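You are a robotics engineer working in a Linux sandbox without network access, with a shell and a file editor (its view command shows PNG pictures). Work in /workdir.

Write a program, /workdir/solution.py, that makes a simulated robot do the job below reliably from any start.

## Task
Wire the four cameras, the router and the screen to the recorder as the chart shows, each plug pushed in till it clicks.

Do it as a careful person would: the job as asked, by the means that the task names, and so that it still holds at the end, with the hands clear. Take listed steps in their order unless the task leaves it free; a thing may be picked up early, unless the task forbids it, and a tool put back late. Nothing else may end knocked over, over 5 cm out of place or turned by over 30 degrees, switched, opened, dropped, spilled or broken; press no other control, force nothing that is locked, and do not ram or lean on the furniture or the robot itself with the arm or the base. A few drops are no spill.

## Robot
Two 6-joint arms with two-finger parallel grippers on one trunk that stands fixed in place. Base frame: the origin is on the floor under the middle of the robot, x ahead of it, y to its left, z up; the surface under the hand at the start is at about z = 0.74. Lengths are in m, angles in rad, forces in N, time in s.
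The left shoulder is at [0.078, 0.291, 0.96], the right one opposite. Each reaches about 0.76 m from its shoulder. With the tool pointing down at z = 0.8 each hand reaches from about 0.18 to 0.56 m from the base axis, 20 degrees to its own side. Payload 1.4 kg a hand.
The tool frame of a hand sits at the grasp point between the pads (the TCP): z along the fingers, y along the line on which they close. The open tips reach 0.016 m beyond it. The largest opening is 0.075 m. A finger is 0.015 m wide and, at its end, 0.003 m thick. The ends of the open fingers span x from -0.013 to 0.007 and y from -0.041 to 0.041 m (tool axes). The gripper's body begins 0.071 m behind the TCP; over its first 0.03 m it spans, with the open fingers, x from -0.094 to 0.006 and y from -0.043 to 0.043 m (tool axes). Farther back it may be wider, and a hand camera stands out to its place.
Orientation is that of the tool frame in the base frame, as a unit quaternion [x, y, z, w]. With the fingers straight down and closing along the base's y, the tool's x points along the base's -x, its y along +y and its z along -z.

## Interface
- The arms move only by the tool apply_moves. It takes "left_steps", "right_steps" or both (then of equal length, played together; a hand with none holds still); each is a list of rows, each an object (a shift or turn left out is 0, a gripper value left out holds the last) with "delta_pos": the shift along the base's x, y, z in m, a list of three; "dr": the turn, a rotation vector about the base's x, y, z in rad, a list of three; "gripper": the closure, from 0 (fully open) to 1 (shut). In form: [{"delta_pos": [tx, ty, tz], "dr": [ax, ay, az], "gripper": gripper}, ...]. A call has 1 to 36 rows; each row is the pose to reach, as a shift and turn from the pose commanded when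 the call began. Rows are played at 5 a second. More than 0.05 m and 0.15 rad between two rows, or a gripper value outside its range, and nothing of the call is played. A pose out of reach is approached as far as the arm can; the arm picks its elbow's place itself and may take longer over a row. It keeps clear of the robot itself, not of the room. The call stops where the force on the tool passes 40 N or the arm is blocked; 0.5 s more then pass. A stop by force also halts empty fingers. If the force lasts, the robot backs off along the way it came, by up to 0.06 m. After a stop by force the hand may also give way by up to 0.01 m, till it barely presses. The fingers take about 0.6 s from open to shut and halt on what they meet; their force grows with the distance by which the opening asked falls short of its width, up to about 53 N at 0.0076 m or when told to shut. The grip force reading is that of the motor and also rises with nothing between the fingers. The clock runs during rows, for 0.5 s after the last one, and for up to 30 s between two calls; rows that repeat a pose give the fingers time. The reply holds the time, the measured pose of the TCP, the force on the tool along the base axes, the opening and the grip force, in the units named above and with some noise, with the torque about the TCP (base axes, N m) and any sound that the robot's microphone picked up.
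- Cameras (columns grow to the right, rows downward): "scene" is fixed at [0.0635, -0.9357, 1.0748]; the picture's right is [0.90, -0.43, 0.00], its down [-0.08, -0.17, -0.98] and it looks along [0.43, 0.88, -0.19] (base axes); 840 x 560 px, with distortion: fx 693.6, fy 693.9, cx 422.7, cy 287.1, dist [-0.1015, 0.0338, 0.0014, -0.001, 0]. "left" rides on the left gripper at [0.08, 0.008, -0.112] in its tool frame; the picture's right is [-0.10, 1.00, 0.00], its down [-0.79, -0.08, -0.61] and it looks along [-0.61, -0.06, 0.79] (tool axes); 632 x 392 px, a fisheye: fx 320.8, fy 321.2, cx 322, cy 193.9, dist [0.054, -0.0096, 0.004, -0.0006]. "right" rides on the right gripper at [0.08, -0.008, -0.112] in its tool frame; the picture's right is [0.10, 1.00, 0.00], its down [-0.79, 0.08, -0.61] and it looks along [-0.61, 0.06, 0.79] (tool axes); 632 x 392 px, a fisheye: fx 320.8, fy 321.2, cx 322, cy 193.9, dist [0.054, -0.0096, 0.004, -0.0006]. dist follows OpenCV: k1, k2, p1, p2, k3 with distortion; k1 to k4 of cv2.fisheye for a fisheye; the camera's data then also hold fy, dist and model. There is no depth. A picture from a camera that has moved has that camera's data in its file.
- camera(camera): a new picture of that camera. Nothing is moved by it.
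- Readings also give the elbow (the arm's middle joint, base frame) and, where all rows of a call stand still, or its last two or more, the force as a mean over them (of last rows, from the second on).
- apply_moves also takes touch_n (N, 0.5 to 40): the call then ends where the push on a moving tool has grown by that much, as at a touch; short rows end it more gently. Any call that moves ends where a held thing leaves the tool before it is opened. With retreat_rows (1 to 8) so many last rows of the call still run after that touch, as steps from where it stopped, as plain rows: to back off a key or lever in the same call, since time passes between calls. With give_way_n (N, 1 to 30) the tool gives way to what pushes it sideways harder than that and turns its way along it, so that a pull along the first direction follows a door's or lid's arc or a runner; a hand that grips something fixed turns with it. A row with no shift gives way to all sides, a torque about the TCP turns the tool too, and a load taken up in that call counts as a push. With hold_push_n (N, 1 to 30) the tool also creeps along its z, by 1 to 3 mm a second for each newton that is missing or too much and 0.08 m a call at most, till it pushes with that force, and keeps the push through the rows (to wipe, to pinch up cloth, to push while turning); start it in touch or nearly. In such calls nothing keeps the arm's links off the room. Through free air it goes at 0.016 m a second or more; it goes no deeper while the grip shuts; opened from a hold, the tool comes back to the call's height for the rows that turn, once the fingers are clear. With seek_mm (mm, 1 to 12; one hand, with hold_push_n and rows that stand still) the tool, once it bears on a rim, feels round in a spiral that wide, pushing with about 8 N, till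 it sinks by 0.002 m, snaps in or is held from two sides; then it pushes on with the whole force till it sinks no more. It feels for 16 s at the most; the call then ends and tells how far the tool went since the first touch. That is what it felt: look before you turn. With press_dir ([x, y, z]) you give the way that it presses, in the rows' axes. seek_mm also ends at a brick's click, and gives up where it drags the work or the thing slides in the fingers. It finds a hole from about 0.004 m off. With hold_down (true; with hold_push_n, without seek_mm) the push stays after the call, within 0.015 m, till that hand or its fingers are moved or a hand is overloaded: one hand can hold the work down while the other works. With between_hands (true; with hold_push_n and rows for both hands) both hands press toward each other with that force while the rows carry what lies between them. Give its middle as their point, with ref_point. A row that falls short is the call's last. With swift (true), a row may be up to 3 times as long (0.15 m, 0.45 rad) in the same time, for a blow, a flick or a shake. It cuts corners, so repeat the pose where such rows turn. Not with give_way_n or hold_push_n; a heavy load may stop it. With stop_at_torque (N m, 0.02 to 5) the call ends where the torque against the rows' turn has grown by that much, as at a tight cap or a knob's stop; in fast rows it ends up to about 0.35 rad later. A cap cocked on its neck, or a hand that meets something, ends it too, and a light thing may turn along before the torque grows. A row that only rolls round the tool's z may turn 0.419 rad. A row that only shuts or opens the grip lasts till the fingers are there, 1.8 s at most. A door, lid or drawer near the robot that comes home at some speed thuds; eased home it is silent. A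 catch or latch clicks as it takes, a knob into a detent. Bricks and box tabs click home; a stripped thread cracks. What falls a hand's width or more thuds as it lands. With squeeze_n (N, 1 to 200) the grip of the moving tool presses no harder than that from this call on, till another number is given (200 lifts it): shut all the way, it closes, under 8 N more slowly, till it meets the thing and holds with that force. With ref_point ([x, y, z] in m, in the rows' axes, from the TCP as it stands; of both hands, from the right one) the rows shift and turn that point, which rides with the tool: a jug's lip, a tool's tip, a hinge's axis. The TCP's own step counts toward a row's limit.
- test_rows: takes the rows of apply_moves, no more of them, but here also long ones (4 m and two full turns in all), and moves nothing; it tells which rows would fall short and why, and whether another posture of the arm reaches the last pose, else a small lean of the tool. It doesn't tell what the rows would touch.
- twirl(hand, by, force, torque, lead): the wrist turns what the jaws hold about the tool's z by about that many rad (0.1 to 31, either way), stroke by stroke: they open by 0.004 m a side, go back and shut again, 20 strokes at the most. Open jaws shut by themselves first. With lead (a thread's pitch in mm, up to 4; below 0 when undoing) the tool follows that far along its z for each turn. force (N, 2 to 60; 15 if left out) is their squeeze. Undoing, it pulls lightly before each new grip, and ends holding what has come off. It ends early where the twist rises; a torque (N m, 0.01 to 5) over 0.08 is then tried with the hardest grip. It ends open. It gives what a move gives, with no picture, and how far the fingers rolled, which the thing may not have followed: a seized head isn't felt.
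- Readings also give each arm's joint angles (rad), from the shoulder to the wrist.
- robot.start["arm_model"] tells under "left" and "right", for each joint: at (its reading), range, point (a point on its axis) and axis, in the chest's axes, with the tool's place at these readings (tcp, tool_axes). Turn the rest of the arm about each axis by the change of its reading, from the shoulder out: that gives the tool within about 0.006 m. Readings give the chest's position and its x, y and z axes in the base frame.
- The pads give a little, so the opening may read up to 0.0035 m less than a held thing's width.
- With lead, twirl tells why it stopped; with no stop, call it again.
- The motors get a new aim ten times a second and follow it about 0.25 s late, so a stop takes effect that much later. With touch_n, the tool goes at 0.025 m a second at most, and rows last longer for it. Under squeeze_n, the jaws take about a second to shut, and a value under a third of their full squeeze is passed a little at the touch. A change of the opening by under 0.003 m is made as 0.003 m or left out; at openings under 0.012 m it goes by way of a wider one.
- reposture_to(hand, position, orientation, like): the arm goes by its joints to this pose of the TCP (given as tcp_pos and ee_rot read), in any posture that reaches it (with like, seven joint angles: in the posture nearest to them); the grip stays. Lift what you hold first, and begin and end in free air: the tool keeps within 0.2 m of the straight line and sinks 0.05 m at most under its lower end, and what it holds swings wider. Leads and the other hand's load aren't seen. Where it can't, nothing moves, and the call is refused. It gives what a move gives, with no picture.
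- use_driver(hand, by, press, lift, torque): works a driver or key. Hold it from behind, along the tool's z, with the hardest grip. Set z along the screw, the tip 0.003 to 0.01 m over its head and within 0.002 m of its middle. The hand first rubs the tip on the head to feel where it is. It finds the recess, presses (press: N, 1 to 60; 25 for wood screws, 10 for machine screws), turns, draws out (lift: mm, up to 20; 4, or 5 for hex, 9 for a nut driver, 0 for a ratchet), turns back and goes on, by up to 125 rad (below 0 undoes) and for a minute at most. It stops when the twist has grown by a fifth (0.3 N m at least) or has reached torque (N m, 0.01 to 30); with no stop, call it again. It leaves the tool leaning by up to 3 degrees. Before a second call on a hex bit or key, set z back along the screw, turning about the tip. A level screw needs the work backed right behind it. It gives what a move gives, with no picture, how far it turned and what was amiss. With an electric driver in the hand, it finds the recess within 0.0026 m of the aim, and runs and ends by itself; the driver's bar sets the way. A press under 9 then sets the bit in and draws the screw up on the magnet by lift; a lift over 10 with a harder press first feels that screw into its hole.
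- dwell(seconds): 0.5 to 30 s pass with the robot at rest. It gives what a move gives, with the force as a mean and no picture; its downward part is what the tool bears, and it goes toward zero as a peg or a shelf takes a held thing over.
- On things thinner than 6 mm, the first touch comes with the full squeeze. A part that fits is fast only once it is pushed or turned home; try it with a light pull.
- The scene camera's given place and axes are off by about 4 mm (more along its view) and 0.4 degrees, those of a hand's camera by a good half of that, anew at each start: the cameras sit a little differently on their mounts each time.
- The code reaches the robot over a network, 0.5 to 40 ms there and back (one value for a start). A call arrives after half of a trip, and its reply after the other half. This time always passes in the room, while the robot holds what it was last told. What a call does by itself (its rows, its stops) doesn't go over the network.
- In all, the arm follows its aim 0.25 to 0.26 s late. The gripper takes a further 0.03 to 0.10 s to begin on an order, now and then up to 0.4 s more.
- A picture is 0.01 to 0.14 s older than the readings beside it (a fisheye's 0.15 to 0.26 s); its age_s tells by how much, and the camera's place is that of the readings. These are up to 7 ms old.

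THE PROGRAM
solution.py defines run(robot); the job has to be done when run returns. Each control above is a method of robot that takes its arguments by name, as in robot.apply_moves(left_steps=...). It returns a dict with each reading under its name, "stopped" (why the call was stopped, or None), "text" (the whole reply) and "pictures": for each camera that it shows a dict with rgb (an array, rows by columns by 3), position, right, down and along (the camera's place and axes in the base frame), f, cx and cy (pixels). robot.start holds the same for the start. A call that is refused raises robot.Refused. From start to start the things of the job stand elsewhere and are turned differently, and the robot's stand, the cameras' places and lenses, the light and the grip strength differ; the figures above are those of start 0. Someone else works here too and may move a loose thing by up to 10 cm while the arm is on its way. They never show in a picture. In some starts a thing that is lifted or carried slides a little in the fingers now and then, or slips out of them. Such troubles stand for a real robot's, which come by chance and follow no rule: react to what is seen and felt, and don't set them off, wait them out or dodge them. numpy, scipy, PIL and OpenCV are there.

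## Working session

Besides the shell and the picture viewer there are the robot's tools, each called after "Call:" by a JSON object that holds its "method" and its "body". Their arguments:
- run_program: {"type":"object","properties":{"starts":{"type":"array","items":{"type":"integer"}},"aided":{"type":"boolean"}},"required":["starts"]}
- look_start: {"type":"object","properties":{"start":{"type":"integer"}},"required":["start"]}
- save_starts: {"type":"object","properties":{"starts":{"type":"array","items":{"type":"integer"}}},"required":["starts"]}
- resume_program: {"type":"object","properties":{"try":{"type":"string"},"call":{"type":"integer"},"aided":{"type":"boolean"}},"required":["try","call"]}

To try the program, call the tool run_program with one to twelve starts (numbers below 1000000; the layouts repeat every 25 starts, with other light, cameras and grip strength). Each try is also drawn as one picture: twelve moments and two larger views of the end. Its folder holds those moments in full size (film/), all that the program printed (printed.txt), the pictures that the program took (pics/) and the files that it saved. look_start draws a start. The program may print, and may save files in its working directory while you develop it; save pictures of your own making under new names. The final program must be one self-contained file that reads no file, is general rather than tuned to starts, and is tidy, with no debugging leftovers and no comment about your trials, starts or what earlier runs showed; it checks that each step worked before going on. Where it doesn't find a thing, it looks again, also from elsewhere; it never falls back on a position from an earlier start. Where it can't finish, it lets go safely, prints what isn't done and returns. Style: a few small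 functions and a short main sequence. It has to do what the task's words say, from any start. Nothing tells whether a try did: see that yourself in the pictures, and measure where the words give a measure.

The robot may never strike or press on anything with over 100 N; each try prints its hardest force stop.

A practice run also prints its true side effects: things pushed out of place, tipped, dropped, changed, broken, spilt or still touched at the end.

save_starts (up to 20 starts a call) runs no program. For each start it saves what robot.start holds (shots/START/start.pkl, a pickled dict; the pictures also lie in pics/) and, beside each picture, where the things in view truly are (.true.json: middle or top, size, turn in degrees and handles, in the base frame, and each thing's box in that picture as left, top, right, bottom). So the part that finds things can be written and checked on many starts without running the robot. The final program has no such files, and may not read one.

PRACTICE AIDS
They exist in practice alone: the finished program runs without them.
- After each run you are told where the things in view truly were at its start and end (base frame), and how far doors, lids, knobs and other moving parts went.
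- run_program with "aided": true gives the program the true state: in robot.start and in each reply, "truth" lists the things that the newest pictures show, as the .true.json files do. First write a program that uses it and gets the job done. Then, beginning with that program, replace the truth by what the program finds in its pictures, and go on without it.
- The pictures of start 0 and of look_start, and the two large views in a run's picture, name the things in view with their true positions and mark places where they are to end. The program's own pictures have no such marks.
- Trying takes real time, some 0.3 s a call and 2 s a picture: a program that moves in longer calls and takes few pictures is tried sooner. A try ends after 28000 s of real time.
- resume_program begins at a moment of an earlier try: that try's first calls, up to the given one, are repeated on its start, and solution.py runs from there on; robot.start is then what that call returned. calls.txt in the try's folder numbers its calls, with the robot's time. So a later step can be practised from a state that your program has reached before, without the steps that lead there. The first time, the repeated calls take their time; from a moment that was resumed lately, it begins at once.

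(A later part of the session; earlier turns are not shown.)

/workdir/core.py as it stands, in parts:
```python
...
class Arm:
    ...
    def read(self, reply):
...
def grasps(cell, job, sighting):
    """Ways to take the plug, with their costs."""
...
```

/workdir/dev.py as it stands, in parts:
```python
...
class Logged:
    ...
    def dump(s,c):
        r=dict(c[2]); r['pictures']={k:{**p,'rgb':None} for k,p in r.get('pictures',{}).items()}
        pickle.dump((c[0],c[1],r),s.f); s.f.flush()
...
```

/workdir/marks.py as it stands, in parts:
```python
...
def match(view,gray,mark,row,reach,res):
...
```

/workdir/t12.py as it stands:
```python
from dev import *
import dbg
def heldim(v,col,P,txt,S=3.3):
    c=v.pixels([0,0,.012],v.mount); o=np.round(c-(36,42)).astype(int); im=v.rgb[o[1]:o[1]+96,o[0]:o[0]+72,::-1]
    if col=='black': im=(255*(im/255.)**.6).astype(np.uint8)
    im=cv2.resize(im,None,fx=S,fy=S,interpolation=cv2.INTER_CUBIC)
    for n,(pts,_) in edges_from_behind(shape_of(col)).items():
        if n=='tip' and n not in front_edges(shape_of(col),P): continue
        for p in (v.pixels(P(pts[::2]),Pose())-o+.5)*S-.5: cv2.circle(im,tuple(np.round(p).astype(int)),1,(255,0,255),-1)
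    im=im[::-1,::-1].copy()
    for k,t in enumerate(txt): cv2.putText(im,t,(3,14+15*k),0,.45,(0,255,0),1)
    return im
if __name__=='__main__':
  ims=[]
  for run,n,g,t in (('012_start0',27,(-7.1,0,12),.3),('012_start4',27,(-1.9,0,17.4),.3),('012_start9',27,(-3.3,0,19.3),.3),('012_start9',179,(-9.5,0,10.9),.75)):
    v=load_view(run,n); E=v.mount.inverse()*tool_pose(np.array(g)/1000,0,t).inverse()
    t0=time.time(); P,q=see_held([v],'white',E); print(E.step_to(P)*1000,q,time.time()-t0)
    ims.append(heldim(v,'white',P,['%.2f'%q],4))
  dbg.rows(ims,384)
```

View /workdir/tmp/a.png

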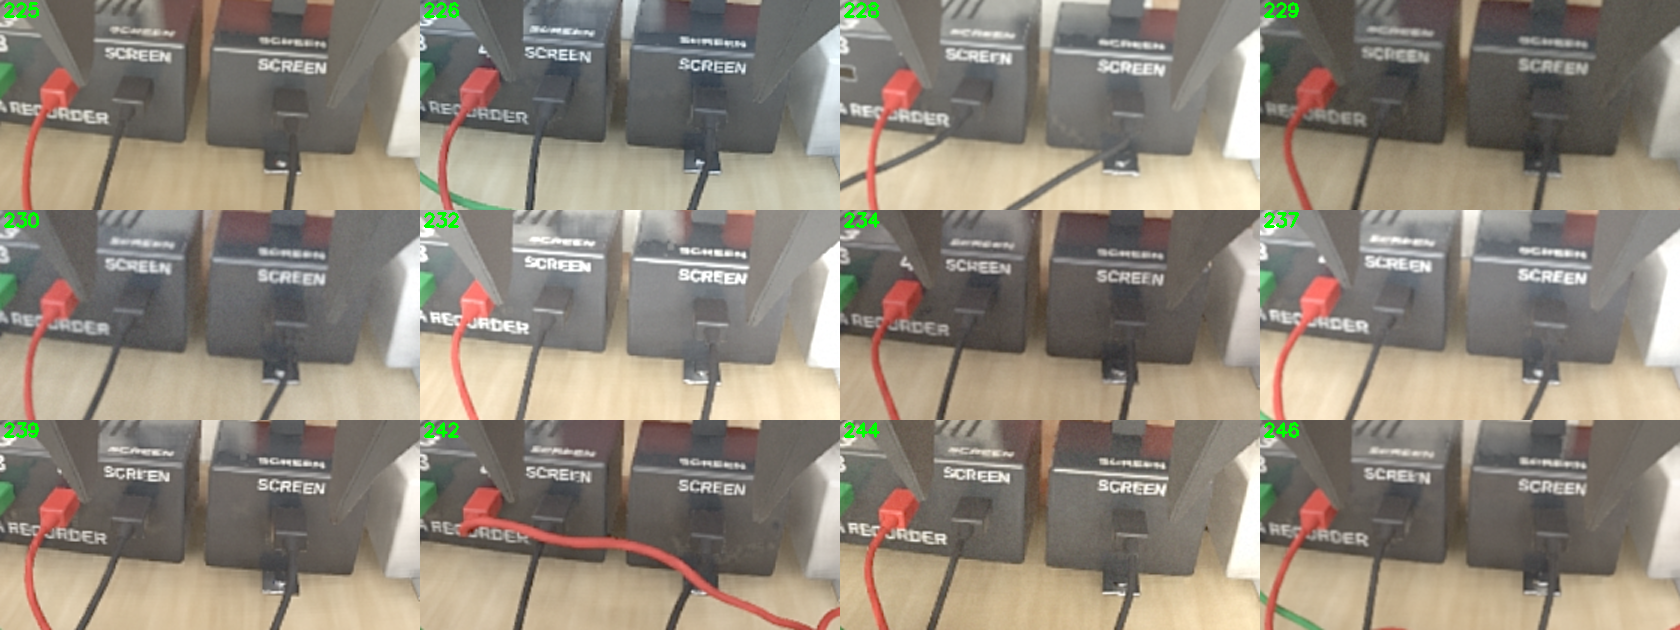

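```bash
cd /workdir && cat hooks.py; sed -n 1,60p runs/037_start*/out.txt | cut -c1-230 | head -50; grep -c "holds the plug" runs/0{27,28,30,34,36,37}_*/out.txt | grep -v ':0'
```

```text
@after(core.Arm,'look')
def _(v,arm):
    LAST[0]=v; os.makedirs('views',exist_ok=True)
    pickle.dump(dict(side=arm.side,pose=(v.pose.p,v.pose.R),mount=(v.mount.p,v.mount.R),opening=v.opening,marks=v.marks,focal=v.focal,centre=v.centre,lens=v.lens,png=cv2.imencode('.png',v.rgb)[1]),open(f'views/{R[0].n+R[0].n0:04d}.pkl','wb'))
@after(core,'find_devices')
def _(r,cell,arm): log('devices',arm.side,r,arm.model.state[:9]*1000)
@after(core,'spot_plugs')
def _(r,v,col,near=None):
    log('spot',col,'marks',len(v.marks),[f'{s.pose.p*1000} {np.degrees(s.pose.heading):.0f} q{s.quality:.2f}' for s in r]); snap('spot_'+col,v,[(col,s.pose,'%.2f'%s.quality) for s in r])
@after(core,'best_grasp')
def _(g,cell,job,s): log('no grasp') if g is None else log('grasp',g.arm.side[0],f'at {(s.pose.p[:2]*1000).round()} {np.degrees(s.pose.heading):.0f} q{s.quality:.2f}','D' if g.direct else 'IND','%.0f'%(g.place.p[0]*1000),'t%.2f'%np.arcsin(g.grip.R[0,2]),'rev'*int(g.grip.R[1,1]<0),f'l{g.lean} w{g.twist} o{g.opening*1000:.0f}','leeway %.2f room %.3f hazard %.1f'%(g.arm.leeway(g.tool(s.lying)),cell.clearance(g.tool(s.lying),g.opening),hazard(cell,job,s.lying,2*job.shape.half[1],2*job.shape.half[1]+.012)))
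FIT=[None]
@after(core,'fit_plug')
def _(r,views,col,*a,**k):
    FIT[0]=r
    if r[0].p[2]>.03: log('seat',col,r[0].p*1000,'%.2f'%r[1],len(views))
    elif len(views)>1: log('refined',show(r[0]),'%.2f'%r[1],'marks',len(views[-1].marks)); snap('hover_'+col,views[-1],[(col,r[0],'%.2f'%r[1])],(r[0].p,(200,130)),2)
from t12 import heldim
def gs(g): return f"pad {g(PAD)*1000} tilt {np.arcsin(g.R[0,2]):.2f}"
@after(core.Held,'__init__')
def _(r,h,*a): log('shut',h.arm.opening,h.arm.squeeze,gs(h.grip),'tipz %.1f'%(1000*h.arm.tool(hand_points(.016))[:,2].min()))
def hsnap(tag,v,col,P,t):
    cv2.imwrite(f'dbg/{R[0].n+R[0].n0:04d}_{tag}_{col}.jpg',heldim(v,col,P,[f'{R[0].n+R[0].n0} {tag}',t]),[1,92])
@after(core,'see_held')
def _(r,vs,col,E,*a):
    d=E.step_to(r[0]); log('measure %.2f'%r[1],d[:3]*1000,np.degrees(d[3:]),gs((vs[0].mount*r[0]).inverse())); hsnap('held',vs[-1],col,r[0],'%.2f'%r[1])
@after(core.Held,'slip')
def _(r,h,v):
    log('   slip',r@h.in_camera.R*1000,'marks',len(v.marks),'nose',h.arm.tool(h.nose)*1000); hsnap('slip',v,h.job.colour,h.in_camera.shifted(*r),'')
@after(core.Arm,'push')
def _(r,arm,poses,point,f0,f1): log('   push',f1,'nose',arm.tool(point)*1000,'ang',np.degrees(turn_vector(arm.tool.R@poses[-1].R.T)),arm.reply[arm.side+'_ft_force'])
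@after(core.Arm,'read')
def _(r,arm,reply): arm.reply=reply
@after(core,'enter')
def _(r,h,o): log('enter',r,o,h.nose_error*1000,h.arm.reply[h.arm.side+'_ft_force'])
@after(core,'press_home')
def _(r,cell,h): log('press',r,h.nose_error*1000)
@after(core,'plug_in')
def _(r,cell,h): log('PLUGGED' if r else 'FAILED',h.job.socket)
@after(core,'press_again')
def _(r,cell,job): log('REPRESSED',job.socket,job.socket in cell.filled)
@after(core,'lay_down')
def _(r,cell,h,*a): log('laid',show(h.arm.tool*h.grip.inverse()))
@after(core.Arm,'move')
def _(r,arm,*p,**k):
    if not r: log('move failed',arm.side,show(p[-1]))
@after(core.Arm,'follow')
def _(r,arm,angles,*p,**k):
    e=arm.model.q-angles[-1]
    if abs(e).max()>.045: log('   off',(e*1000).round(),arm.reply[arm.side+'_ft_force'],'tcp',arm.tool.p*1000)
@after(core.Held,'move_on')
def _(r,h,l): log('felt %.1f'%(l*1000))
@after(core,'draw_out')
def _(r,h): log('drawn',r,h.nose_error*1000)
@after(core,'check_seats')
def _(r,cell,jobs): log('doubtful',cell.begun,'open',set(SOCKET_Y)-cell.filled-cell.begun)
@after(core,'carry')
def _(r,cell,h,*p,**k):
    if not r: log('carry failed',h.arm.side,show(p[-1]))
@after(core,'way_down')
def _(r,cell,h): log('way down',r[-1].p*1000,'%.0f'%np.degrees(tool_yaw(r[-1])),'room %.0f'%(1000*elbow_room(cell,h.job,np.array(r[-1].spot))))
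@after(core.Cell,'travel')
def _(r,cell,arm,*p,**k):
    if not r: log('travel failed',arm.side,show(p[-1]))

@after(core,'meeting_place')
def _(r,cell,h,H): log('meet',r and show(r),'width %.1f'%(h.arm.opening*1000),gs(h.grip))
@after(core,'hold_nose')
def _(r,H,P,roll):
    log('nose',r,'%.1f'%(H.opening*1000),(P.inverse()*H.tool).p*1000)
    if os.path.exists('/workdir/tmp/more'): snap('xnose',H.picture(),[],(H.tool(PAD),(160,130)),2)
@after(core,'grip_anew')
def _(r,h,P): log('anew %.1f'%(h.arm.opening*1000),(P.inverse()*h.arm.tool)(PAD)*1000)
@after(core,'regrip')
def _(r,cell,h): log('REGRIP',r)
@after(core,'best_swing')
def _(r,cell,j,g): log('swing',j.colour,r and [show(p) for p in r])
@after(core,'let_go')
def _(r,arm): log('let go %.1f'%(arm.opening*1000-12),arm.tool.p*1000)
@after(core,'cord_end')
def _(r,cell,j): log('cord end',j.colour,r.pose.p*1000,'%.0f'%np.degrees(r.pose.heading))
@after(core,'note_leads')
def _(r,cell): log('astray',cell.astray); log('leads',{k:'%.0f,%.0f'%(v.real*1000,v.imag*1000) for k,v in cell.last_seen.items()})
@after(core,'gather')
def _(r,cell,j): log('GATHERED',j.colour,j.attempts,[f'{(s.pose.p[:2]*1000).round()}' for s in cell.sightings])
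@after(core,'dress')
def _(r,cell,c): log('DRESSED',c)
@after(core.Setback,'__init__')
def _(r,s,t): log('setback',t)


def scene(tag):
    os.makedirs('dbg',exist_ok=True); im=R[0].camera(camera='scene')['pictures']['scene']['rgb'][100:480,100:760,::-1].copy()
    cv2.putText(im,f'{R[0].n+R[0].n0} {tag}',(3,24),0,.9,(0,255,0),2); cv2.imwrite(f'dbg/{R[0].n+R[0].n0:04d}_scene_{tag}.jpg',im,[1,92])
@after(core,'find_middle')
def _(r,cell,j): log('middle',j.hand.side,np.round(r[0]*1000),'%.0f'%np.degrees(r[1]))
@after(core,'open_spot')
def _(r,cell,j,*a): log('open spot',np.round(r*1000),'room %.0f'%(1000*elbow_room(cell,j,np.array(r))))
@after(core,'haul')
def _(r,cell,j,o): log('HAULED',j.hand.side)
@after(core,'carry')
def _(r,cell,h,*p,**k):
    if h.job.hand:
        log('hauling',r,h.arm.tool.p*1000,h.arm.opening,(h.arm.lag*1000).round())
        if p[-1].p[2]>.2: scene('high')
if os.path.exists('/workdir/tmp/quick'):
    def wire(cell):
        CELL[0]=cell; j=Job('red','JETTY'); core.bring_across(cell,j); cell.park(); core.survey(cell,j)
    core.wire=wire

@after(core,'set_down')
def _(r,g,P):
    if g.behind:
        a=g.arm; log('down',((P*g.place).inverse()*a.tool)(PAD)*1000,'tipz %.1f'%(1000*a.tool(hand_points(round(a.opening,3)))[:,2].min()),a.reply[a.side+'_ft_force'],'gap %.0f'%(1000*a.model.body_gap(a.model.q)))
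        if os.path.exists('/workdir/tmp/more'): snap('down',a.picture(),[])
@after(core.Held,'__init__')
def _(r,h,*a):
    if h.grasp.behind and os.path.exists('/workdir/tmp/more'): snap('shut',h.arm.picture(),[])

@after(core,'hoist')
def _(r,cell,h): log('HOISTED'); scene('hoist')

@after(core,'pinch_cord')
def _(r,arm): log('pinch',r,arm.opening,'z %.0f'%(1000*arm.tool(PAD)[2]))

@after(core,'drag')
def _(r,cell,h): log('DRAGGED'); scene('drag')
[  11   23.4] devices left True [  0.4   2.1   7.   51.3 -12.4  -1.  436.2 -43.6 741.7]
[  20   40.0] devices right True [  0.9   4.8  10.7  14.   35.   26.8 446.1 -45.4 740.7]
[  20   40.0] spot blue marks 15 []
[  20   40.0] spot blue marks 16 ['[-220.8   60.2    6.4] -96 q0.80']
[  20   40.0] spot blue marks 11 []
[  20   40.0] spot blue marks 15 ['[-221.7   59.8    6.5] -95 q0.70', '[-261.5   63.5    6.5] -95 q0.58']
[  20   40.0] spot blue marks 17 ['[-220.9   60.3    6.5] -96 q0.75']
[  20   40.0] spot blue marks 10 []
[  20   40.0] spot yellow marks 15 ['[-158.7 -123.1    6.4] 72 q0.78', '[-127.  -137.     6.4] 77 q0.77']
[  20   40.0] spot yellow marks 16 ['[-158.7 -123.9    6.3] 74 q0.82', '[-126.7 -137.4    6.4] 78 q0.81']
[  20   40.0] spot yellow marks 11 []
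[  20   40.0] spot yellow marks 15 []
[  20   40.0] spot yellow marks 17 ['[-158.7 -123.3    6.2] 71 q0.87', '[-126.7 -137.4    6.2] 76 q0.85']
[  20   40.0] spot yellow marks 10 []
[  20   40.0] spot green marks 15 ['[-246.1  -65.     6.4] 92 q0.71', '[-205.6  -66.8    6.4] 87 q0.70']
[  20   40.0] spot green marks 16 ['[-205.7  -66.5    6.5] 86 q0.84', '[-245.4  -68.3    6.4] 91 q0.70']
[  20   40.0] spot green marks 11 []
[  20   40.0] spot green marks 15 []
[  20   40.0] spot green marks 17 ['[-205.7  -66.1    6.4] 87 q0.95']
[  20   40.0] spot green marks 10 []
[  20   40.0] spot red marks 15 ['[-129.2   75.     6.4] -86 q0.91']
[  20   40.0] spot red marks 16 ['[-168.6   73.5    6.4] -87 q0.94', '[-128.7   75.8    6.3] -86 q0.92']
[  20   40.0] spot red marks 11 []
[  20   40.0] spot red marks 15 ['[-169.4   73.7    6.4] -87 q0.78', '[-129.6   75.7    6.5] -87 q0.78']
[  20   40.0] spot red marks 17 ['[-168.8   74.     6.4] -87 q0.84', '[-128.9   76.3    6.4] -87 q0.83']
[  20   40.0] spot red marks 10 []
[  20   40.0] spot white marks 15 ['[-48.3 131.6   6.3] -84 q0.93', '[-88.1 127.1   6.4] -82 q0.74']
[  20   40.0] spot white marks 16 ['[-87.1 128.6   6.3] -86 q0.79']
[  20   40.0] spot white marks 11 ['[-87.7 127.5   6.2] -85 q0.91', '[-48.2 131.9   6.4] -85 q0.91']
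[  20   40.0] spot white marks 15 ['[-48.6 135.1   6.4] -84 q0.83', '[-87.8 127.4   6.6] -82 q0.72']
[  20   40.0] spot white marks 17 ['[-87.3 129.6   6.3] -88 q0.86', '[-48.4 133.8   6.4] -86 q0.85']
[  20   40.0] spot white marks 10 []
[  20   40.0] spot black marks 15 ['[-146.     4.9    6.3] 65 q0.84', '[-109.9  -11.9    6.3] 65 q0.83']
[  20   40.0] spot black marks 16 ['[-145.6    5.6    6.2] 66 q0.93', '[-109.6  -11.6    6.3] 64 q0.91']
[  20   40.0] spot black marks 11 []
[  20   40.0] spot black marks 15 ['[-146.3    6.1    6.4] 65 q0.94', '[-109.8  -10.9    6.4] 65 q0.93']
[  20   40.0] spot black marks 17 ['[-145.7    6.     6.3] 64 q0.95', '[-109.5  -11.3    6.2] 64 q0.93']
[  20   40.0] spot black marks 10 []
[  20   40.0] astray {'red', 'yellow'}
[  20   40.0] leads {'blue': '-221,60', 'yellow': '-143,-130', 'green': '-206,-67', 'red': '-130,75', 'white': '-87,130', 'black': '-128,-3'}
[  20   40.0] ===== 0 ('white', 'ROUTER') {} resume at 20
[  22   52.1] spot white marks 12 ['[-87.9 127.2   6.2] -84 q0.91', '[-48.4 131.9   6.3] -83 q0.90']
[  22   52.1] grasp l at [-48. 132.] -83 q0.90 D 0 t0.68  l0 w0 o34 leeway 0.92 room 0.011 hazard 2.8
[  24   57.7] spot white marks 2 ['[-48.8 131.4   6.1] -84 q0.93']
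[  24   57.7] grasp l at [-49. 131.] -84 q0.93 D 0 t0.68  l0 w0 o34 leeway 0.93 room 0.011 hazard 0.0
[  26   61.8] refined [-48.3 130.6   4.8] ypr[-83.7  -3.4   3.4] 0.78 marks 2
[  29   67.0] shut 0.0151 54.9 pad [-1.6  0.   3.8] tilt 0.68 tipz 2.5
[  36   75.1] measure 0.50 [-0.  -0.5 -0.2] [-0.1 -0.1 -0.2] pad [-1.5  0.6  4.4] tilt 0.68
[  36   75.1] meet [-87.1 144.  128.9] ypr[-89.3 -22.8   0.1] width 15.0 pad [-1.5  0.4  4.5] tilt 0.68
[  46   91.0] nose True 6.7 [32.2  0.9  1.4]
runs/027_start63/out.txt:3
runs/027_start65/out.txt:1
runs/027_start66/out.txt:2
runs/027_start67/out.txt:2
runs/027_start68/out.txt:1
runs/027_start70/out.txt:1
runs/027_start72/out.txt:2
runs/027_start74/out.txt:1
runs/030_start102/out.txt:2
runs/030_start111/out.txt:4
runs/030_start118/out.txt:2
runs/034_start135/out.txt:6
runs/034_start138/out.txt:10
runs/034_start140/out.txt:4
runs/034_start141/out.txt:4
runs/034_start143/out.txt:8
runs/034_start145/out.txt:2
runs/034_start147/out.txt:2
runs/034_start149/out.txt:2
runs/036_start158/out.txt:10
runs/036_start165/out.txt:6
runs/036_start173/out.txt:8
runs/036_start174/out.txt:4
runs/037_start177/out.txt:2
```

```bash
cd /workdir && cat > t60.py <<'EOF'
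# collect every traced grasp with its views and outcome
from dev import *
import glob,re
G=[]
for d in sorted(glob.glob('runs/03[0467]_*')):
    run=d[5:]; L=open(d+'/out.txt').read().split('\n'); filled=set(); views=[]; g=None; cur=None; col=None; hover=None
    for l in L:
        m=re.match(r'\[\s*(\d+)\s+([\d.]+)\] (.*)',l)
        if not m: continue
        n,t,s=int(m[1]),float(m[2]),m[3]
        if s.startswith('====='): col=re.search(r"\('(\w+)'",s)[1]; views=[]; cur=None
        elif s.startswith('spot '):
            if n not in views: views.append(n)
            hover=None
        elif s.startswith('refined'): hover=n
        elif s.startswith('grasp '): g=s
        elif s.startswith('shut') and g and views:
            cur=dict(run=run,n=n,col=col,filled=set(filled),views=views,hover=hover,g=g,shut=s,out=[]); G.append(cur); views=[]; g=None
        elif s.startswith('PLUGGED'):
            filled.add(s.split()[1])
            if cur: cur['out'].append('ok'); cur=None
        elif s.startswith(('laid','HAULED')) and cur: cur['out'].append(s.split()[0]); cur=None
        elif s.startswith('setback'):
            if cur: cur['out'].append(s[8:]); cur=None
            views=[]
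pickle.dump(G,open('tmp/grasps.pkl','wb'))
from collections import Counter
print(len(G),Counter((tuple(g['out']),'cord' if g['hover'] is None else 'body') for g in G))
for g in G:
    if g['out'] and g['out'][0] not in('ok','laid','HAULED'): print(g['run'],g['n'],g['col'],g['g'][6:],'|',g['shut'][5:16],g['out'][0][-22:])
EOF
python3 t60.py | cut -c1-200
```

```text
901 Counter({(('ok',), 'body'): 568, (('laid',), 'cord'): 84, (('HAULED',), 'cord'): 69, (('laid',), 'body'): 48, (('the fingers did not close on the lead alone',), 'cord'): 41, (('the fingers did not
030_start101 223 yellow r at [-157. -153.] 70 q0.67 D 0 t0.68  l0 w0 o24 leeway 0.55 room 0.072 hazard 4.3 | 0.0 40.6 pa lose on the lead alone
030_start102 553 red l at [-144.   87.] -96 q0.69 D -4 t0.68  l0 w0 o24 leeway 0.69 room 0.051 hazard 13.1 | 0.0153 54.9 rd holds the plug back
030_start108 498 red l at [-216.   48.] -135 q0.00 IND -50 t0.25  l0 w0 o22 leeway 0.65 room 0.039 hazard 4.7 | 0.0 46.6 pa lose on the lead alone
030_start108 547 red r at [-212.   60.] 135 q0.00 IND -91 t0.25  l0 w0 o22 leeway 0.39 room 0.042 hazard 3.5 | 0.0 46.0 pa lose on the lead alone
030_start108 595 red r at [-212.   60.] 135 q0.00 IND -91 t0.25  l0 w0 o22 leeway 0.39 room 0.042 hazard 3.9 | 0.0 45.3 pa lose on the lead alone
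030_start108 643 red r at [-161.  -28.] -76 q0.00 IND -48 t0.25  l0 w0 o22 leeway 0.43 room 0.065 hazard 1.9 | 0.0 46.0 pa lose on the lead alone
030_start110 387 red l at [-123.  155.] -77 q0.58 IND -50 t0.25  l0 w0 o22 leeway 0.89 room 0.045 hazard 12.4 | 0.0 43.3 pa lose on the lead alone
030_start111 395 red l at [-142.   31.] -91 q0.78 IND -50 t0.25  l0 w0 o22 leeway 0.95 room 0.052 hazard 9.0 | 0.0032 49.6 rd holds the plug back
030_start111 464 red l at [-235.   13.] -98 q0.95 IND 0 t0.25  l0 w0 o34 leeway 0.49 room 0.146 hazard 0.0 | 0.0 38.8 pa lose on the lead alone
030_start111 474 red l at [-235.   17.] -99 q0.93 IND -38 t0.25  l0 w0 o22 leeway 0.57 room 0.142 hazard 0.0 | 0.0 38.8 pa lose on the lead alone
030_start111 508 red r at [-118.   35.] -19 q0.86 D 0 t0.76  l0 w0 o34 leeway 0.58 room 0.055 hazard 3.0 | 0.008 49.6  lose on the lead alone
030_start111 520 red r at [-106.   15.] -45 q0.77 IND -60 t0.25  l0 w0 o22 leeway 0.73 room 0.042 hazard 9.2 | 0.0045 49.9 rd holds the plug back
030_start111 544 red r at [-113.   14.] -23 q0.58 D 0 t0.76  l0 w0.3 o37 leeway 0.55 room 0.055 hazard 11.4 | 0.0154 50.0 the hand is caught
030_start111 594 blue l at [-122.  278.] -39 q0.91 D -4 t0.76  l0 w0 o34 leeway 0.40 room 0.060 hazard 2.6 | 0.015 49.8  ped out of the fingers
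030_start115 562 green r at [-356. -183.] 126 q0.00 IND -93 t0.30 rev l0 w0 o22 leeway 0.50 room 0.113 hazard 13.3 | 0.0 41.0 pa lose on the lead alone
030_start115 653 green l at [-350.   23.] 97 q0.00 IND -38 t-0.25 rev l0.25 w0 o22 leeway 0.19 room 0.216 hazard 17.6 | 0.0 45.2 pa lose on the lead alone
030_start115 670 red l at [-136.  145.] -99 q0.65 IND 0 t0.25  l0 w0 o24 leeway 0.80 room 0.048 hazard 4.3 | 0.0 45.3 pa lose on the lead alone
030_start116 467 red r at [-165.  141.] -58 q0.75 D 0 t0.68  l0 w0.15 o26 leeway 0.18 room 0.079 hazard 4.3 | 0.0 40.3 pa lose on the lead alone
030_start116 625 blue l at [-236.   46.] -80 q0.75 D 0 t0.76  l0 w0 o24 leeway 0.88 room 0.150 hazard 4.3 | 0.0 41.2 pa lose on the lead alone
030_start118 605 red l at [-29. -85.] -49 q0.76 IND -74 t0.45  l0 w0 o22 leeway 0.72 room 0.009 hazard 0.6 | 0.0 41.1 pa lose on the lead alone
030_start118 615 red r at [-26. -88.] -50 q0.75 IND -122 t0.25  l0 w0 o22 leeway 0.52 room 0.018 hazard 11.0 | 0.0035 53.2 the hand is caught
030_start118 636 blue l at [-169.  159.] -36 q0.70 D 0 t0.76  l0 w0 o34 leeway 0.48 room 0.093 hazard 5.9 | 0.0151 52.8 rd holds the plug back
030_start120 205 yellow r at [-131.  -53.] 63 q0.72 D 0 t0.68  l0 w0 o24 leeway 0.51 room 0.058 hazard 4.3 | 0.0 41.7 pa lose on the lead alone
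030_start120 246 yellow r at [-129.   17.] 62 q0.72 D 0 t0.68  l0 w0 o24 leeway 0.48 room 0.068 hazard 4.3 | 0.0002 0.0  lose on the lead alone
030_start120 487 red r at [-151.   71.] -79 q0.89 D -4 t0.45  l0 w0.3 o27 leeway 0.21 room 0.063 hazard 4.3 | 0.0 42.7 pa lose on the lead alone
030_start124 748 blue r at [-278.  327.] 166 q0.00 IND -109 t0.25  l-0.25 w0 o22 leeway 0.20 room 0.034 hazard 0.7 | 0.0 40.9 pa lose on the lead alone
034_start127 578 blue l at [-223.   63.] -97 q0.76 D 0 t0.76  l-0.15 w-0.15 o26 leeway 0.19 room 0.104 hazard 4.3 | 0.0 42.5 pa lose on the lead alone
034_start127 602 blue l at [-264.   74.] -108 q0.75 IND -110 t0.45  l-0.25 w0 o42 leeway 0.20 room 0.092 hazard 2.8 | 0.0 40.0 pa lose on the lead alone
034_start127 620 blue l at [-265.   71.] -109 q0.87 IND -182 t0.25  l-0.25 w0 o42 leeway 0.33 room 0.083 hazard 2.4 | 0.0 28.1 pa lose on the lead alone
034_start127 642 blue l at [-264.   71.] -111 q0.89 IND -98 t0.58  l-0.25 w0 o42 leeway 0.20 room 0.093 hazard 3.1 | 0.0 26.4 pa lose on the lead alone
034_start127 717 blue l at [-298.  105.] -112 q0.60 IND -176 t0.25  l-0.55 w0 o42 leeway 0.20 room 0.039 hazard 5.6 | 0.0 41.4 pa lose on the lead alone
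034_start133 476 red l at [-123.  127.] -100 q0.67 IND 0 t0.25  l0 w0 o24 leeway 0.94 room 0.034 hazard 4.3 | 0.0 45.2 pa lose on the lead alone
034_start135 428 red l at [-125.  159.] -77 q0.84 IND -38 t0.25  l0 w0 o22 leeway 0.91 room 0.045 hazard 12.0 | 0.0023 56.2 the hand is caught
034_start135 450 red l at [-111.   79.] -52 q0.69 D 0 t0.68  l0 w0 o28 leeway 0.77 room 0.044 hazard 11.2 | 0.0152 55.9 rd holds the plug back
034_start135 562 red r at [-40. -99.] -94 q0.91 IND -141 t0.25  l0 w0 o42 leeway 0.19 room 0.030 hazard 11.9 | 0.0023 55.9 rd holds the plug down
034_start135 573 red r at [-31. -94.] -82 q0.94 IND -140 t0.25  l0 w0 o42 leeway 0.48 room 0.018 hazard 13.2 | 0.0023 55.9 rd holds the plug down
034_start135 584 red r at [-31. -95.] -90 q0.93 IND -137 t0.25  l0 w0 o42 leeway 0.44 room 0.021 hazard 13.1 | 0.0047 56.4 the hand is caught
034_start136 512 red r at [-134.   10.] -86 q0.72 D 0 t0.58  l-0.15 w0.3 o27 leeway 0.09 room 0.043 hazard 3.0 | 0.0151 50.5 ped out of the fingers
034_start136 527 red l at [-131.    5.] -83 q0.78 IND -62 t0.25  l0 w0 o42 leeway 0.94 room 0.047 hazard 3.5 | 0.0025 49.6 the hand is caught
034_start138 366 green r at [-233.   24.] 176 q0.67 D -4 t0.45  l0.15 w-0.3 o37 leeway 0.07 room 0.039 hazard 0.7 | 0.0123 58.2 rd holds the plug back
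034_start138 453 green r at [-212.   14.] 129 q0.85 IND -38 t0.25  l0 w0 o22 leeway 0.25 room 0.039 hazard 0.0 | 0.0 44.9 pa lose on the lead alone
034_start138 464 green r at [-211.   14.] 129 q0.83 D 4 t0.68  l0 w0 o34 leeway 0.42 room 0.049 hazard 0.0 | 0.0 39.4 pa lose on the lead alone
034_start138 474 green r at [-213.   12.] 127 q0.84 IND -38 t0.25  l0 w0 o22 leeway 0.46 room 0.046 hazard 0.0 | 0.0 39.4 pa lose on the lead alone
034_start138 487 green r at [-216.   10.] 130 q0.82 D 0 t0.68  l0 w-0.3 o37 leeway 0.76 room 0.087 hazard 0.4 | 0.0 41.5 pa lose on the lead alone
034_start138 499 green r at [-212.   13.] 127 q0.80 D 4 t0.68  l0 w0 o34 leeway 0.46 room 0.053 hazard 0.2 | 0.0153 57.9 rd holds the plug down
034_start138 511 green r at [-210.   10.] 127 q0.81 D 0 t0.68  l0 w0 o34 leeway 0.43 room 0.049 hazard 0.0 | 0.0 44.7 pa lose on the lead alone
034_start138 524 red l at [-115.   51.] -72 q0.78 D 4 t0.76  l0 w0 o34 leeway 1.02 room 0.043 hazard 4.8 | 0.015 58.0  rd holds the plug back
034_start138 633 red l at [-45. 127.] 1 q0.97 IND -62 t0.25  l0 w0 o42 leeway 0.97 room 0.018 hazard 11.6 | 0.0027 57.8 rd holds the plug back
034_start138 649 red r at [-42. 116.] 2 q0.62 D 0 t0.76  l0 w0 o34 leeway 0.85 room 0.006 hazard 9.9 | 0.015 58.1  the hand is caught
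034_start138 680 red r at [-92. -36.] 26 q0.65 IND -50 t0.25  l0 w0 o22 leeway 1.01 room 0.035 hazard 14.4 | 0.0027 58.0 rd holds the plug back
034_start138 708 red r at [-117.  -37.] 22 q0.62 D -4 t0.76  l0 w0 o24 leeway 0.72 room 0.058 hazard 10.8 | 0.0123 58.3 the hand is caught
034_start138 736 red r at [-119.  -32.] 40 q0.59 IND -38 t0.25  l0 w0 o22 leeway 1.07 room 0.042 hazard 4.7 | 0.0114 58.1 lose on the lead alone
034_start138 984 green r at [-118.   50.] 35 q0.71 D -4 t0.68  l0 w0 o34 leeway 1.03 room 0.049 hazard 0.7 | 0.0042 58.3 lose on the lead alone
034_start140 847 red l at [-135.  145.] -97 q0.68 IND 0 t0.25  l0 w0 o24 leeway 0.81 room 0.047 hazard 4.3 | 0.0 45.0 pa lose on the lead alone
034_start140 865 red l at [-138.  144.] -98 q0.70 IND -62 t0.25  l0 w0 o22 leeway 0.82 room 0.045 hazard 5.5 | 0.0035 58.7 rd holds the plug back
034_start140 1057 blue l at [-146.  134.] -65 q0.90 D 0 t0.76  l0 w0 o34 leeway 0.91 room 0.068 hazard 2.4 | 0.0154 59.3 rd holds the plug back
034_start141 232 yellow r at [-36.  11.] 43 q0.93 IND -98 t0.25  l0 w0 o42 leeway 1.15 room 0.034 hazard 8.6 | 0.0027 53.7 rd holds the plug down
034_start141 245 yellow l at [-44.  31.] 34 q0.93 D -9 t0.68  l-0.35 w0 o28 leeway 0.53 room 0.003 hazard 9.2 | 0.0 37.2 pa lose on the lead alone
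034_start141 470 red r at [-27. -41.] -15 q0.77 IND -112 t0.25  l0 w0 o42 leeway 0.62 room 0.030 hazard 11.3 | 0.0025 54.3 rd holds the plug down
034_start143 568 red l at [-19. -83.] -52 q0.64 IND -145 t0.25  l0 w0 o42 leeway 0.83 room 0.021 hazard 13.6 | 0.0031 52.9 rd holds the plug down
034_start143 581 red l at [-30. -93.] -61 q0.82 IND -165 t0.25  l0 w0 o22 leeway 0.78 room 0.010 hazard 9.0 | 0.0 39.2 pa lose on the lead alone
034_start143 592 red l at [-29. -91.] -57 q0.84 IND -162 t0.25  l0 w0 o22 leeway 0.79 room 0.010 hazard 9.1 | 0.0 40.1 pa lose on the lead alone
034_start143 603 red r at [-29. -90.] -56 q0.93 IND -145 t0.25  l0 w0 o22 leeway 0.47 room 0.020 hazard 12.1 | 0.0 40.6 pa lose on the lead alone
034_start143 614 red l at [-28. -97.] -52 q0.61 IND -179 t0.25  l0 w0 o42 leeway 0.90 room 0.008 hazard 9.8 | 0.0012 53.2 rd holds the plug down
034_start143 627 red l at [-28. -93.] -64 q0.62 IND -85 t0.25  l0.55 w0 o42 leeway 1.02 room 0.006 hazard 2.6 | 0.0019 53.2 the hand is caught
034_start143 642 red l at [ -26. -103.] -63 q0.67 IND -95 t0.25  l0.55 w0 o42 leeway 1.10 room 0.004 hazard 8.6 | 0.0019 52.9 the hand is caught
034_start143 674 blue l at [-170.  153.] -35 q0.66 IND -50 t0.25  l0 w0 o22 leeway 0.57 room 0.087 hazard 9.0 | 0.0037 53.0 rd holds the plug back
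034_start143 792 red l at [ -28. -117.] -80 q0.74 IND -134 t0.25  l0.55 w0 o22 leeway 0.95 room 0.006 hazard 12.8 | 0.0 50.7 pa lose on the lead alone
034_start143 808 red l at [ -28. -115.] -78 q0.64 IND -169 t0.25  l0.25 w0 o22 leeway 0.88 room 0.005 hazard 13.9 | 0.0028 53.0 rd holds the plug down
034_start143 822 red l at [ -28. -114.] -85 q0.72 IND -156 t0.25  l0.55 w0 o22 leeway 1.03 room 0.007 hazard 12.8 | 0.0 35.8 pa lose on the lead alone
034_start143 836 red l at [ -28. -111.] -84 q0.81 IND -145 t0.45  l0.55 w0 o22 leeway 1.23 room 0.004 hazard 13.1 | 0.0 41.1 pa lose on the lead alone
034_start145 200 yellow r at [-131.  -54.] 63 q0.64 D -4 t0.68  l0 w0 o24 leeway 0.51 room 0.058 hazard 4.3 | 0.0 44.0 pa lose on the lead alone
034_start145 410 red r at [-147.   67.] -80 q0.83 D -4 t0.45  l0 w0.3 o27 leeway 0.21 room 0.059 hazard 4.3 | 0.0 44.0 pa lose on the lead alone
034_start145 568 blue l at [-222.   37.] -79 q0.72 D -4 t0.76  l0 w0 o34 leeway 0.52 room 0.137 hazard 8.5 | 0.0148 57.1 rd holds the plug back
034_start147 413 red l at [-127.  154.] -70 q0.93 D -4 t0.76  l0 w0 o28 leeway 0.83 room 0.055 hazard 5.9 | 0.0055 49.9 lose on the lead alone
034_start147 661 blue l at [-134.   18.] -87 q0.78 D -4 t0.68  l0 w0 o24 leeway 1.03 room 0.051 hazard 7.9 | 0.0145 44.3 rd holds the plug back
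034_start147 717 blue l at [-134.    3.] -88 q0.81 IND -98 t0.25  l0 w0 o22 leeway 0.99 room 0.049 hazard 1.9 | 0.0032 50.3 the hand is caught
034_start149 301 green r at [-196. -124.] 85 q0.89 D -4 t0.76  l0 w0 o34 leeway 0.33 room 0.110 hazard 5.2 | 0.0156 53.4 rd holds the plug back
036_start158 463 green l at [-225.  596.] 126 q0.00 IND -349 t0.25  l0 w0 o42 leeway 0.31 room 0.020 hazard 13.3 | 0.0034 59.8 the hand is caught
036_start158 482 green l at [ 32. 531.] 45 q0.00 IND -262 t0.25  l0 w0 o42 leeway 0.63 room 0.042 hazard 1.2 | 0.003 60.0  rd holds the plug back
036_start158 497 green l at [203. 385.] 14 q0.00 IND -354 t0.25  l0 w0 o42 leeway 0.52 room 0.042 hazard 13.3 | 0.003 59.8  the hand is caught
036_start158 521 green l at [226. 305.] -7 q0.00 IND -361 t0.25  l0 w0 o42 leeway 0.76 room 0.033 hazard 13.3 | 0.0023 60.2 the hand is caught
036_start158 646 red l at [-119.  118.] -157 q0.76 IND 9 t0.25  l0 w0 o28 leeway 0.18 room 0.017 hazard 9.3 | 0.0125 60.0 rd holds the plug back
036_start158 665 red l at [-154.   66.] -138 q0.68 IND -38 t0.25  l0 w0 o42 leeway 0.47 room 0.016 hazard 4.9 | 0.003 59.7  rd holds the plug back
036_start158 694 red l at [-149.   66.] -148 q0.65 IND -4 t0.25  l0 w0 o24 leeway 0.43 room 0.028 hazard 5.9 | 0.0 46.3 pa lose on the lead alone
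036_start158 756 red r at [-62.  22.] -25 q0.55 D 0 t0.76  l0 w-0.15 o26 leeway 0.82 room 0.007 hazard 12.3 | 0.0122 58.4 rd holds the plug back
036_start158 797 red r at [-67.  24.] -169 q0.58 IND 0 t-0.45 rev l0 w-0.3 o27 leeway 1.14 room 0.006 hazard 9.9 | 0.0034 60.1 lose on the lead alone
036_start158 1038 red r at [-51.  15.] -4 q0.74 D -4 t0.68  l0 w-0.15 o30 leeway 0.98 room 0.003 hazard 11.7 | 0.0122 59.8 ped out of the fingers
036_start158 1108 red r at [-33.  65.] 46 q0.72 IND -94 t0.25  l0 w0 o22 leeway 1.04 room 0.024 hazard 13.1 | 0.003 60.4  rd holds the plug back
036_start158 1166 red r at [-69.  11.] 48 q0.66 D 9 t0.58  l0 w-0.3 o31 leeway 0.93 room 0.005 hazard 12.9 | 0.0122 60.1 the hand is caught
036_start158 1299 red l at [-75. -45.] -117 q0.70 IND 0 t0.25  l0.35 w0 o24 leeway 0.38 room 0.014 hazard 11.7 | 0.003 60.1  lose on the lead alone
036_start158 1353 red r at [-36.  -5.] -27 q0.58 D -9 t0.58  l0.35 w0 o24 leeway 0.84 room 0.004 hazard 13.6 | 0.0072 60.0 lose on the lead alone
036_start165 409 green r at [-149.  101.] 133 q0.75 D 4 t0.68  l0 w-0.15 o36 leeway 0.45 room 0.013 hazard 13.9 | 0.0122 58.8 e laid where it should
036_start165 497 green r at [-156.   79.] 85 q0.60 D 0 t0.68  l0 w0.3 o27 leeway 0.90 room 0.056 hazard 1.5 | 0.0 44.5 pa lose on the lead alone
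036_start165 787 green r at [-160.   76.] 107 q0.67 D 0 t0.68  l0 w0 o34 leeway 0.80 room 0.047 hazard 0.0 | 0.0151 59.0 rd holds the plug back
036_start165 829 green r at [-150.   85.] 115 q0.82 D 4 t0.68  l0 w-0.15 o30 leeway 0.84 room 0.042 hazard 3.4 | 0.0 40.6 pa lose on the lead alone
036_start165 840 green r at [-149.   86.] 108 q0.74 D 4 t0.68  l0 w-0.15 o30 leeway 0.92 room 0.054 hazard 2.6 | 0.0 43.0 pa lose on the lead alone
036_start165 851 green r at [-147.   85.] 108 q0.85 D 4 t0.68  l0 w0 o28 leeway 0.80 room 0.034 hazard 3.9 | 0.0 45.0 pa lose on the lead alone
036_start165 861 green r at [-151.   83.] 92 q0.70 IND -50 t0.25  l0 w0 o42 leeway 1.07 room 0.058 hazard 0.0 | 0.0 44.2 pa lose on the lead alone
036_start165 872 green r at [-158.   73.] 91 q0.63 D 0 t0.68  l0 w0.3 o31 leeway 0.77 room 0.043 hazard 0.1 | 0.0 43.2 pa lose on the lead alone
036_start165 900 green r at [-151.   83.] 93 q0.72 IND -50 t0.25  l0 w0 o42 leeway 1.08 room 0.057 hazard 0.2 | 0.0 45.1 pa lose on the lead alone
036_start165 945 green r at [-151.   83.] 111 q0.79 D 4 t0.68  l0 w-0.15 o36 leeway 0.90 room 0.052 hazard 0.8 | 0.0 45.4 pa lose on the lead alone
036_start165 956 green r at [-148.   84.] 110 q0.83 D 4 t0.68  l0 w0 o24 leeway 0.74 room 0.027 hazard 4.2 | 0.0 45.4 pa lose on the lead alone
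036_start165 1016 green r at [-147.   76.] 95 q0.72 IND -50 t0.25  l0 w0 o22 leeway 1.06 room 0.055 hazard 3.9 | 0.0 45.9 pa lose on the lead alone
036_start165 1044 green r at [-147.   78.] 97 q0.71 D 9 t0.58  l0 w0 o28 leeway 1.03 room 0.055 hazard 13.1 | 0.0151 59.0 rd holds the plug back
036_start165 1255 green r at [-72.  69.] 26 q0.71 IND -106 t0.25  l0 w0 o42 leeway 1.16 room 0.044 hazard 4.2 | 0.0025 59.6 rd holds the plug back
036_start170 367 green l at [-446.  424.] 159 q0.00 IND -262 t-0.00 rev l0 w0 o42 leeway 0.38 room 0.057 hazard 13.3 | 0.0027 56.9 e laid where it should
036_start170 390 green l at [-512.  434.] -166 q0.00 IND -262 t0.30 rev l0 w0 o42 leeway 0.38 room 0.112 hazard 13.3 | 0.0 43.5 pa lose on the lead alone
036_start170 403 green l at [-300.  749.] 97 q0.00 IND -274 t0.25  l0 w0 o42 leeway 0.15 room 0.176 hazard 13.7 | 0.0 39.4 pa lose on the lead alone
036_start173 243 yellow r at [-125. -144.] 76 q0.88 D -4 t0.68  l0 w0 o34 leeway 0.99 room 0.047 hazard 2.7 | 0.015 59.5  rd holds the plug back
036_start173 283 yellow r at [-155.  -44.] 58 q0.86 D 4 t0.68  l0 w0 o34 leeway 0.93 room 0.070 hazard 0.0 | 0.0154 59.4 g sticks in the socket
036_start173 597 red r at [ -30. -305.] 20 q0.73 D -4 t0.68  l0 w-0.3 o37 leeway 1.02 room 0.005 hazard 14.0 | 0.0154 58.7 rd holds the plug back
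036_start173 892 red r at [-137. -268.] -20 q0.73 D 0 t0.76  l0 w0 o34 leeway 0.56 room 0.068 hazard 9.0 | 0.0122 59.3 rd holds the plug back
036_start173 907 red r at [-145. -255.] -15 q0.88 IND -38 t0.25  l0 w0 o22 leeway 0.88 room 0.057 hazard 9.0 | 0.0 45.5 pa lose on the lead alone
036_start173 929 red r at [-145. -250.] -19 q0.78 D -4 t0.76  l0 w0.3 o31 leeway 0.46 room 0.086 hazard 9.0 | 0.0122 59.2 rd holds the plug back
036_start174 509 red r at [-124.  -90.] 61 q0.73 D 0 t0.76  l0 w0 o24 leeway 0.34 room 0.057 hazard 0.9 | 0.015 53.1  rd holds the plug back
036_start174 783 blue l at [-272.   99.] -106 q0.60 IND -50 t0.25  l-0.55 w0 o42 leeway 0.11 room 0.095 hazard 9.9 | 0.0 38.1 pa lose on the lead alone
036_start174 801 blue l at [-272.   98.] -103 q0.60 IND -50 t0.25  l-0.55 w0 o42 leeway 0.09 room 0.095 hazard 9.8 | 0.0 38.0 pa lose on the lead alone
036_start174 841 blue l at [-359.  379.] 159 q0.00 IND -240 t-0.25 rev l0 w0 o42 leeway 0.23 room 0.030 hazard 13.3 | 0.0065 18.6 rd holds the plug back
036_start174 866 blue l at [-275.   97.] -104 q0.55 IND -98 t0.25  l-0.55 w0 o42 leeway 0.16 room 0.095 hazard 10.2 | 0.0 40.0 pa lose on the lead alone
037_start177 400 blue l at [-499.  422.] 159 q0.00 IND -307 t0.30 rev l0 w0 o22 leeway 0.30 room 0.039 hazard 13.3 | 0.0029 55.0 rd holds the plug back
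037_start193 165 black r at [-80. -87.] 88 q0.91 D 0 t0.68  l0 w0 o38 leeway 0.75 room 0.020 hazard 0.0 | 0.0192 53.0 g sticks in the socket
037_start193 564 red r at [-199. -281.] -97 q0.00 IND -274 t-0.25 rev l0 w0 o22 leeway 0.93 room 0.082 hazard 10.0 | 0.0 40.3 pa lose on the lead alone
037_start193 587 red r at [-199. -278.] -97 q0.00 IND -274 t-0.25 rev l0 w0 o22 leeway 0.93 room 0.082 hazard 0.0 | 0.0 40.6 pa lose on the lead alone
037_start193 610 red r at [-217. -281.] -97 q0.00 IND -274 t-0.25 rev l0 w0 o22 leeway 0.99 room 0.094 hazard 0.0 | 0.0 40.8 pa lose on the lead alone
037_start193 631 red r at [-337. -247.] -120 q0.00 IND -285 t-0.25 rev l0 w0 o22 leeway 1.04 room 0.106 hazard 13.3 | 0.0 40.5 pa lose on the lead alone
037_start193 646 red r at [-340. -247.] -120 q0.00 IND -285 t-0.25 rev l0 w0 o22 leeway 1.04 room 0.107 hazard 13.3 | 0.0 40.3 pa lose on the lead alone
037_start199 116 black r at [-41. -74.] 83 q0.95 D 0 t0.68  l0 w-0.15 o40 leeway 0.89 room 0.007 hazard 0.0 | 0.0192 53.1 the hand is caught
037_start199 350 green r at [-261. -122.] 86 q0.81 IND -122 t-0.25 rev l0.55 w0 o42 leeway 0.08 room 0.101 hazard 4.1 | 0.0 27.9 pa lose on the lead alone
037_start199 371 green r at [-261. -122.] 86 q0.82 IND -122 t-0.25 rev l0.55 w0 o42 leeway 0.08 room 0.101 hazard 4.1 | 0.0 36.5 pa lose on the lead alone
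037_start199 389 green r at [-262. -123.] 87 q0.84 IND -170 t-0.45 rev l0.55 w-0.5 o27 leeway 0.08 room 0.085 hazard 4.2 | 0.0 40.7 pa lose on the lead alone
037_start199 407 green r at [-262. -122.] 88 q0.85 IND -134 t-0.25 rev l0.55 w0 o42 leeway 0.09 room 0.099 hazard 2.7 | 0.0 28.3 pa lose on the lead alone
```

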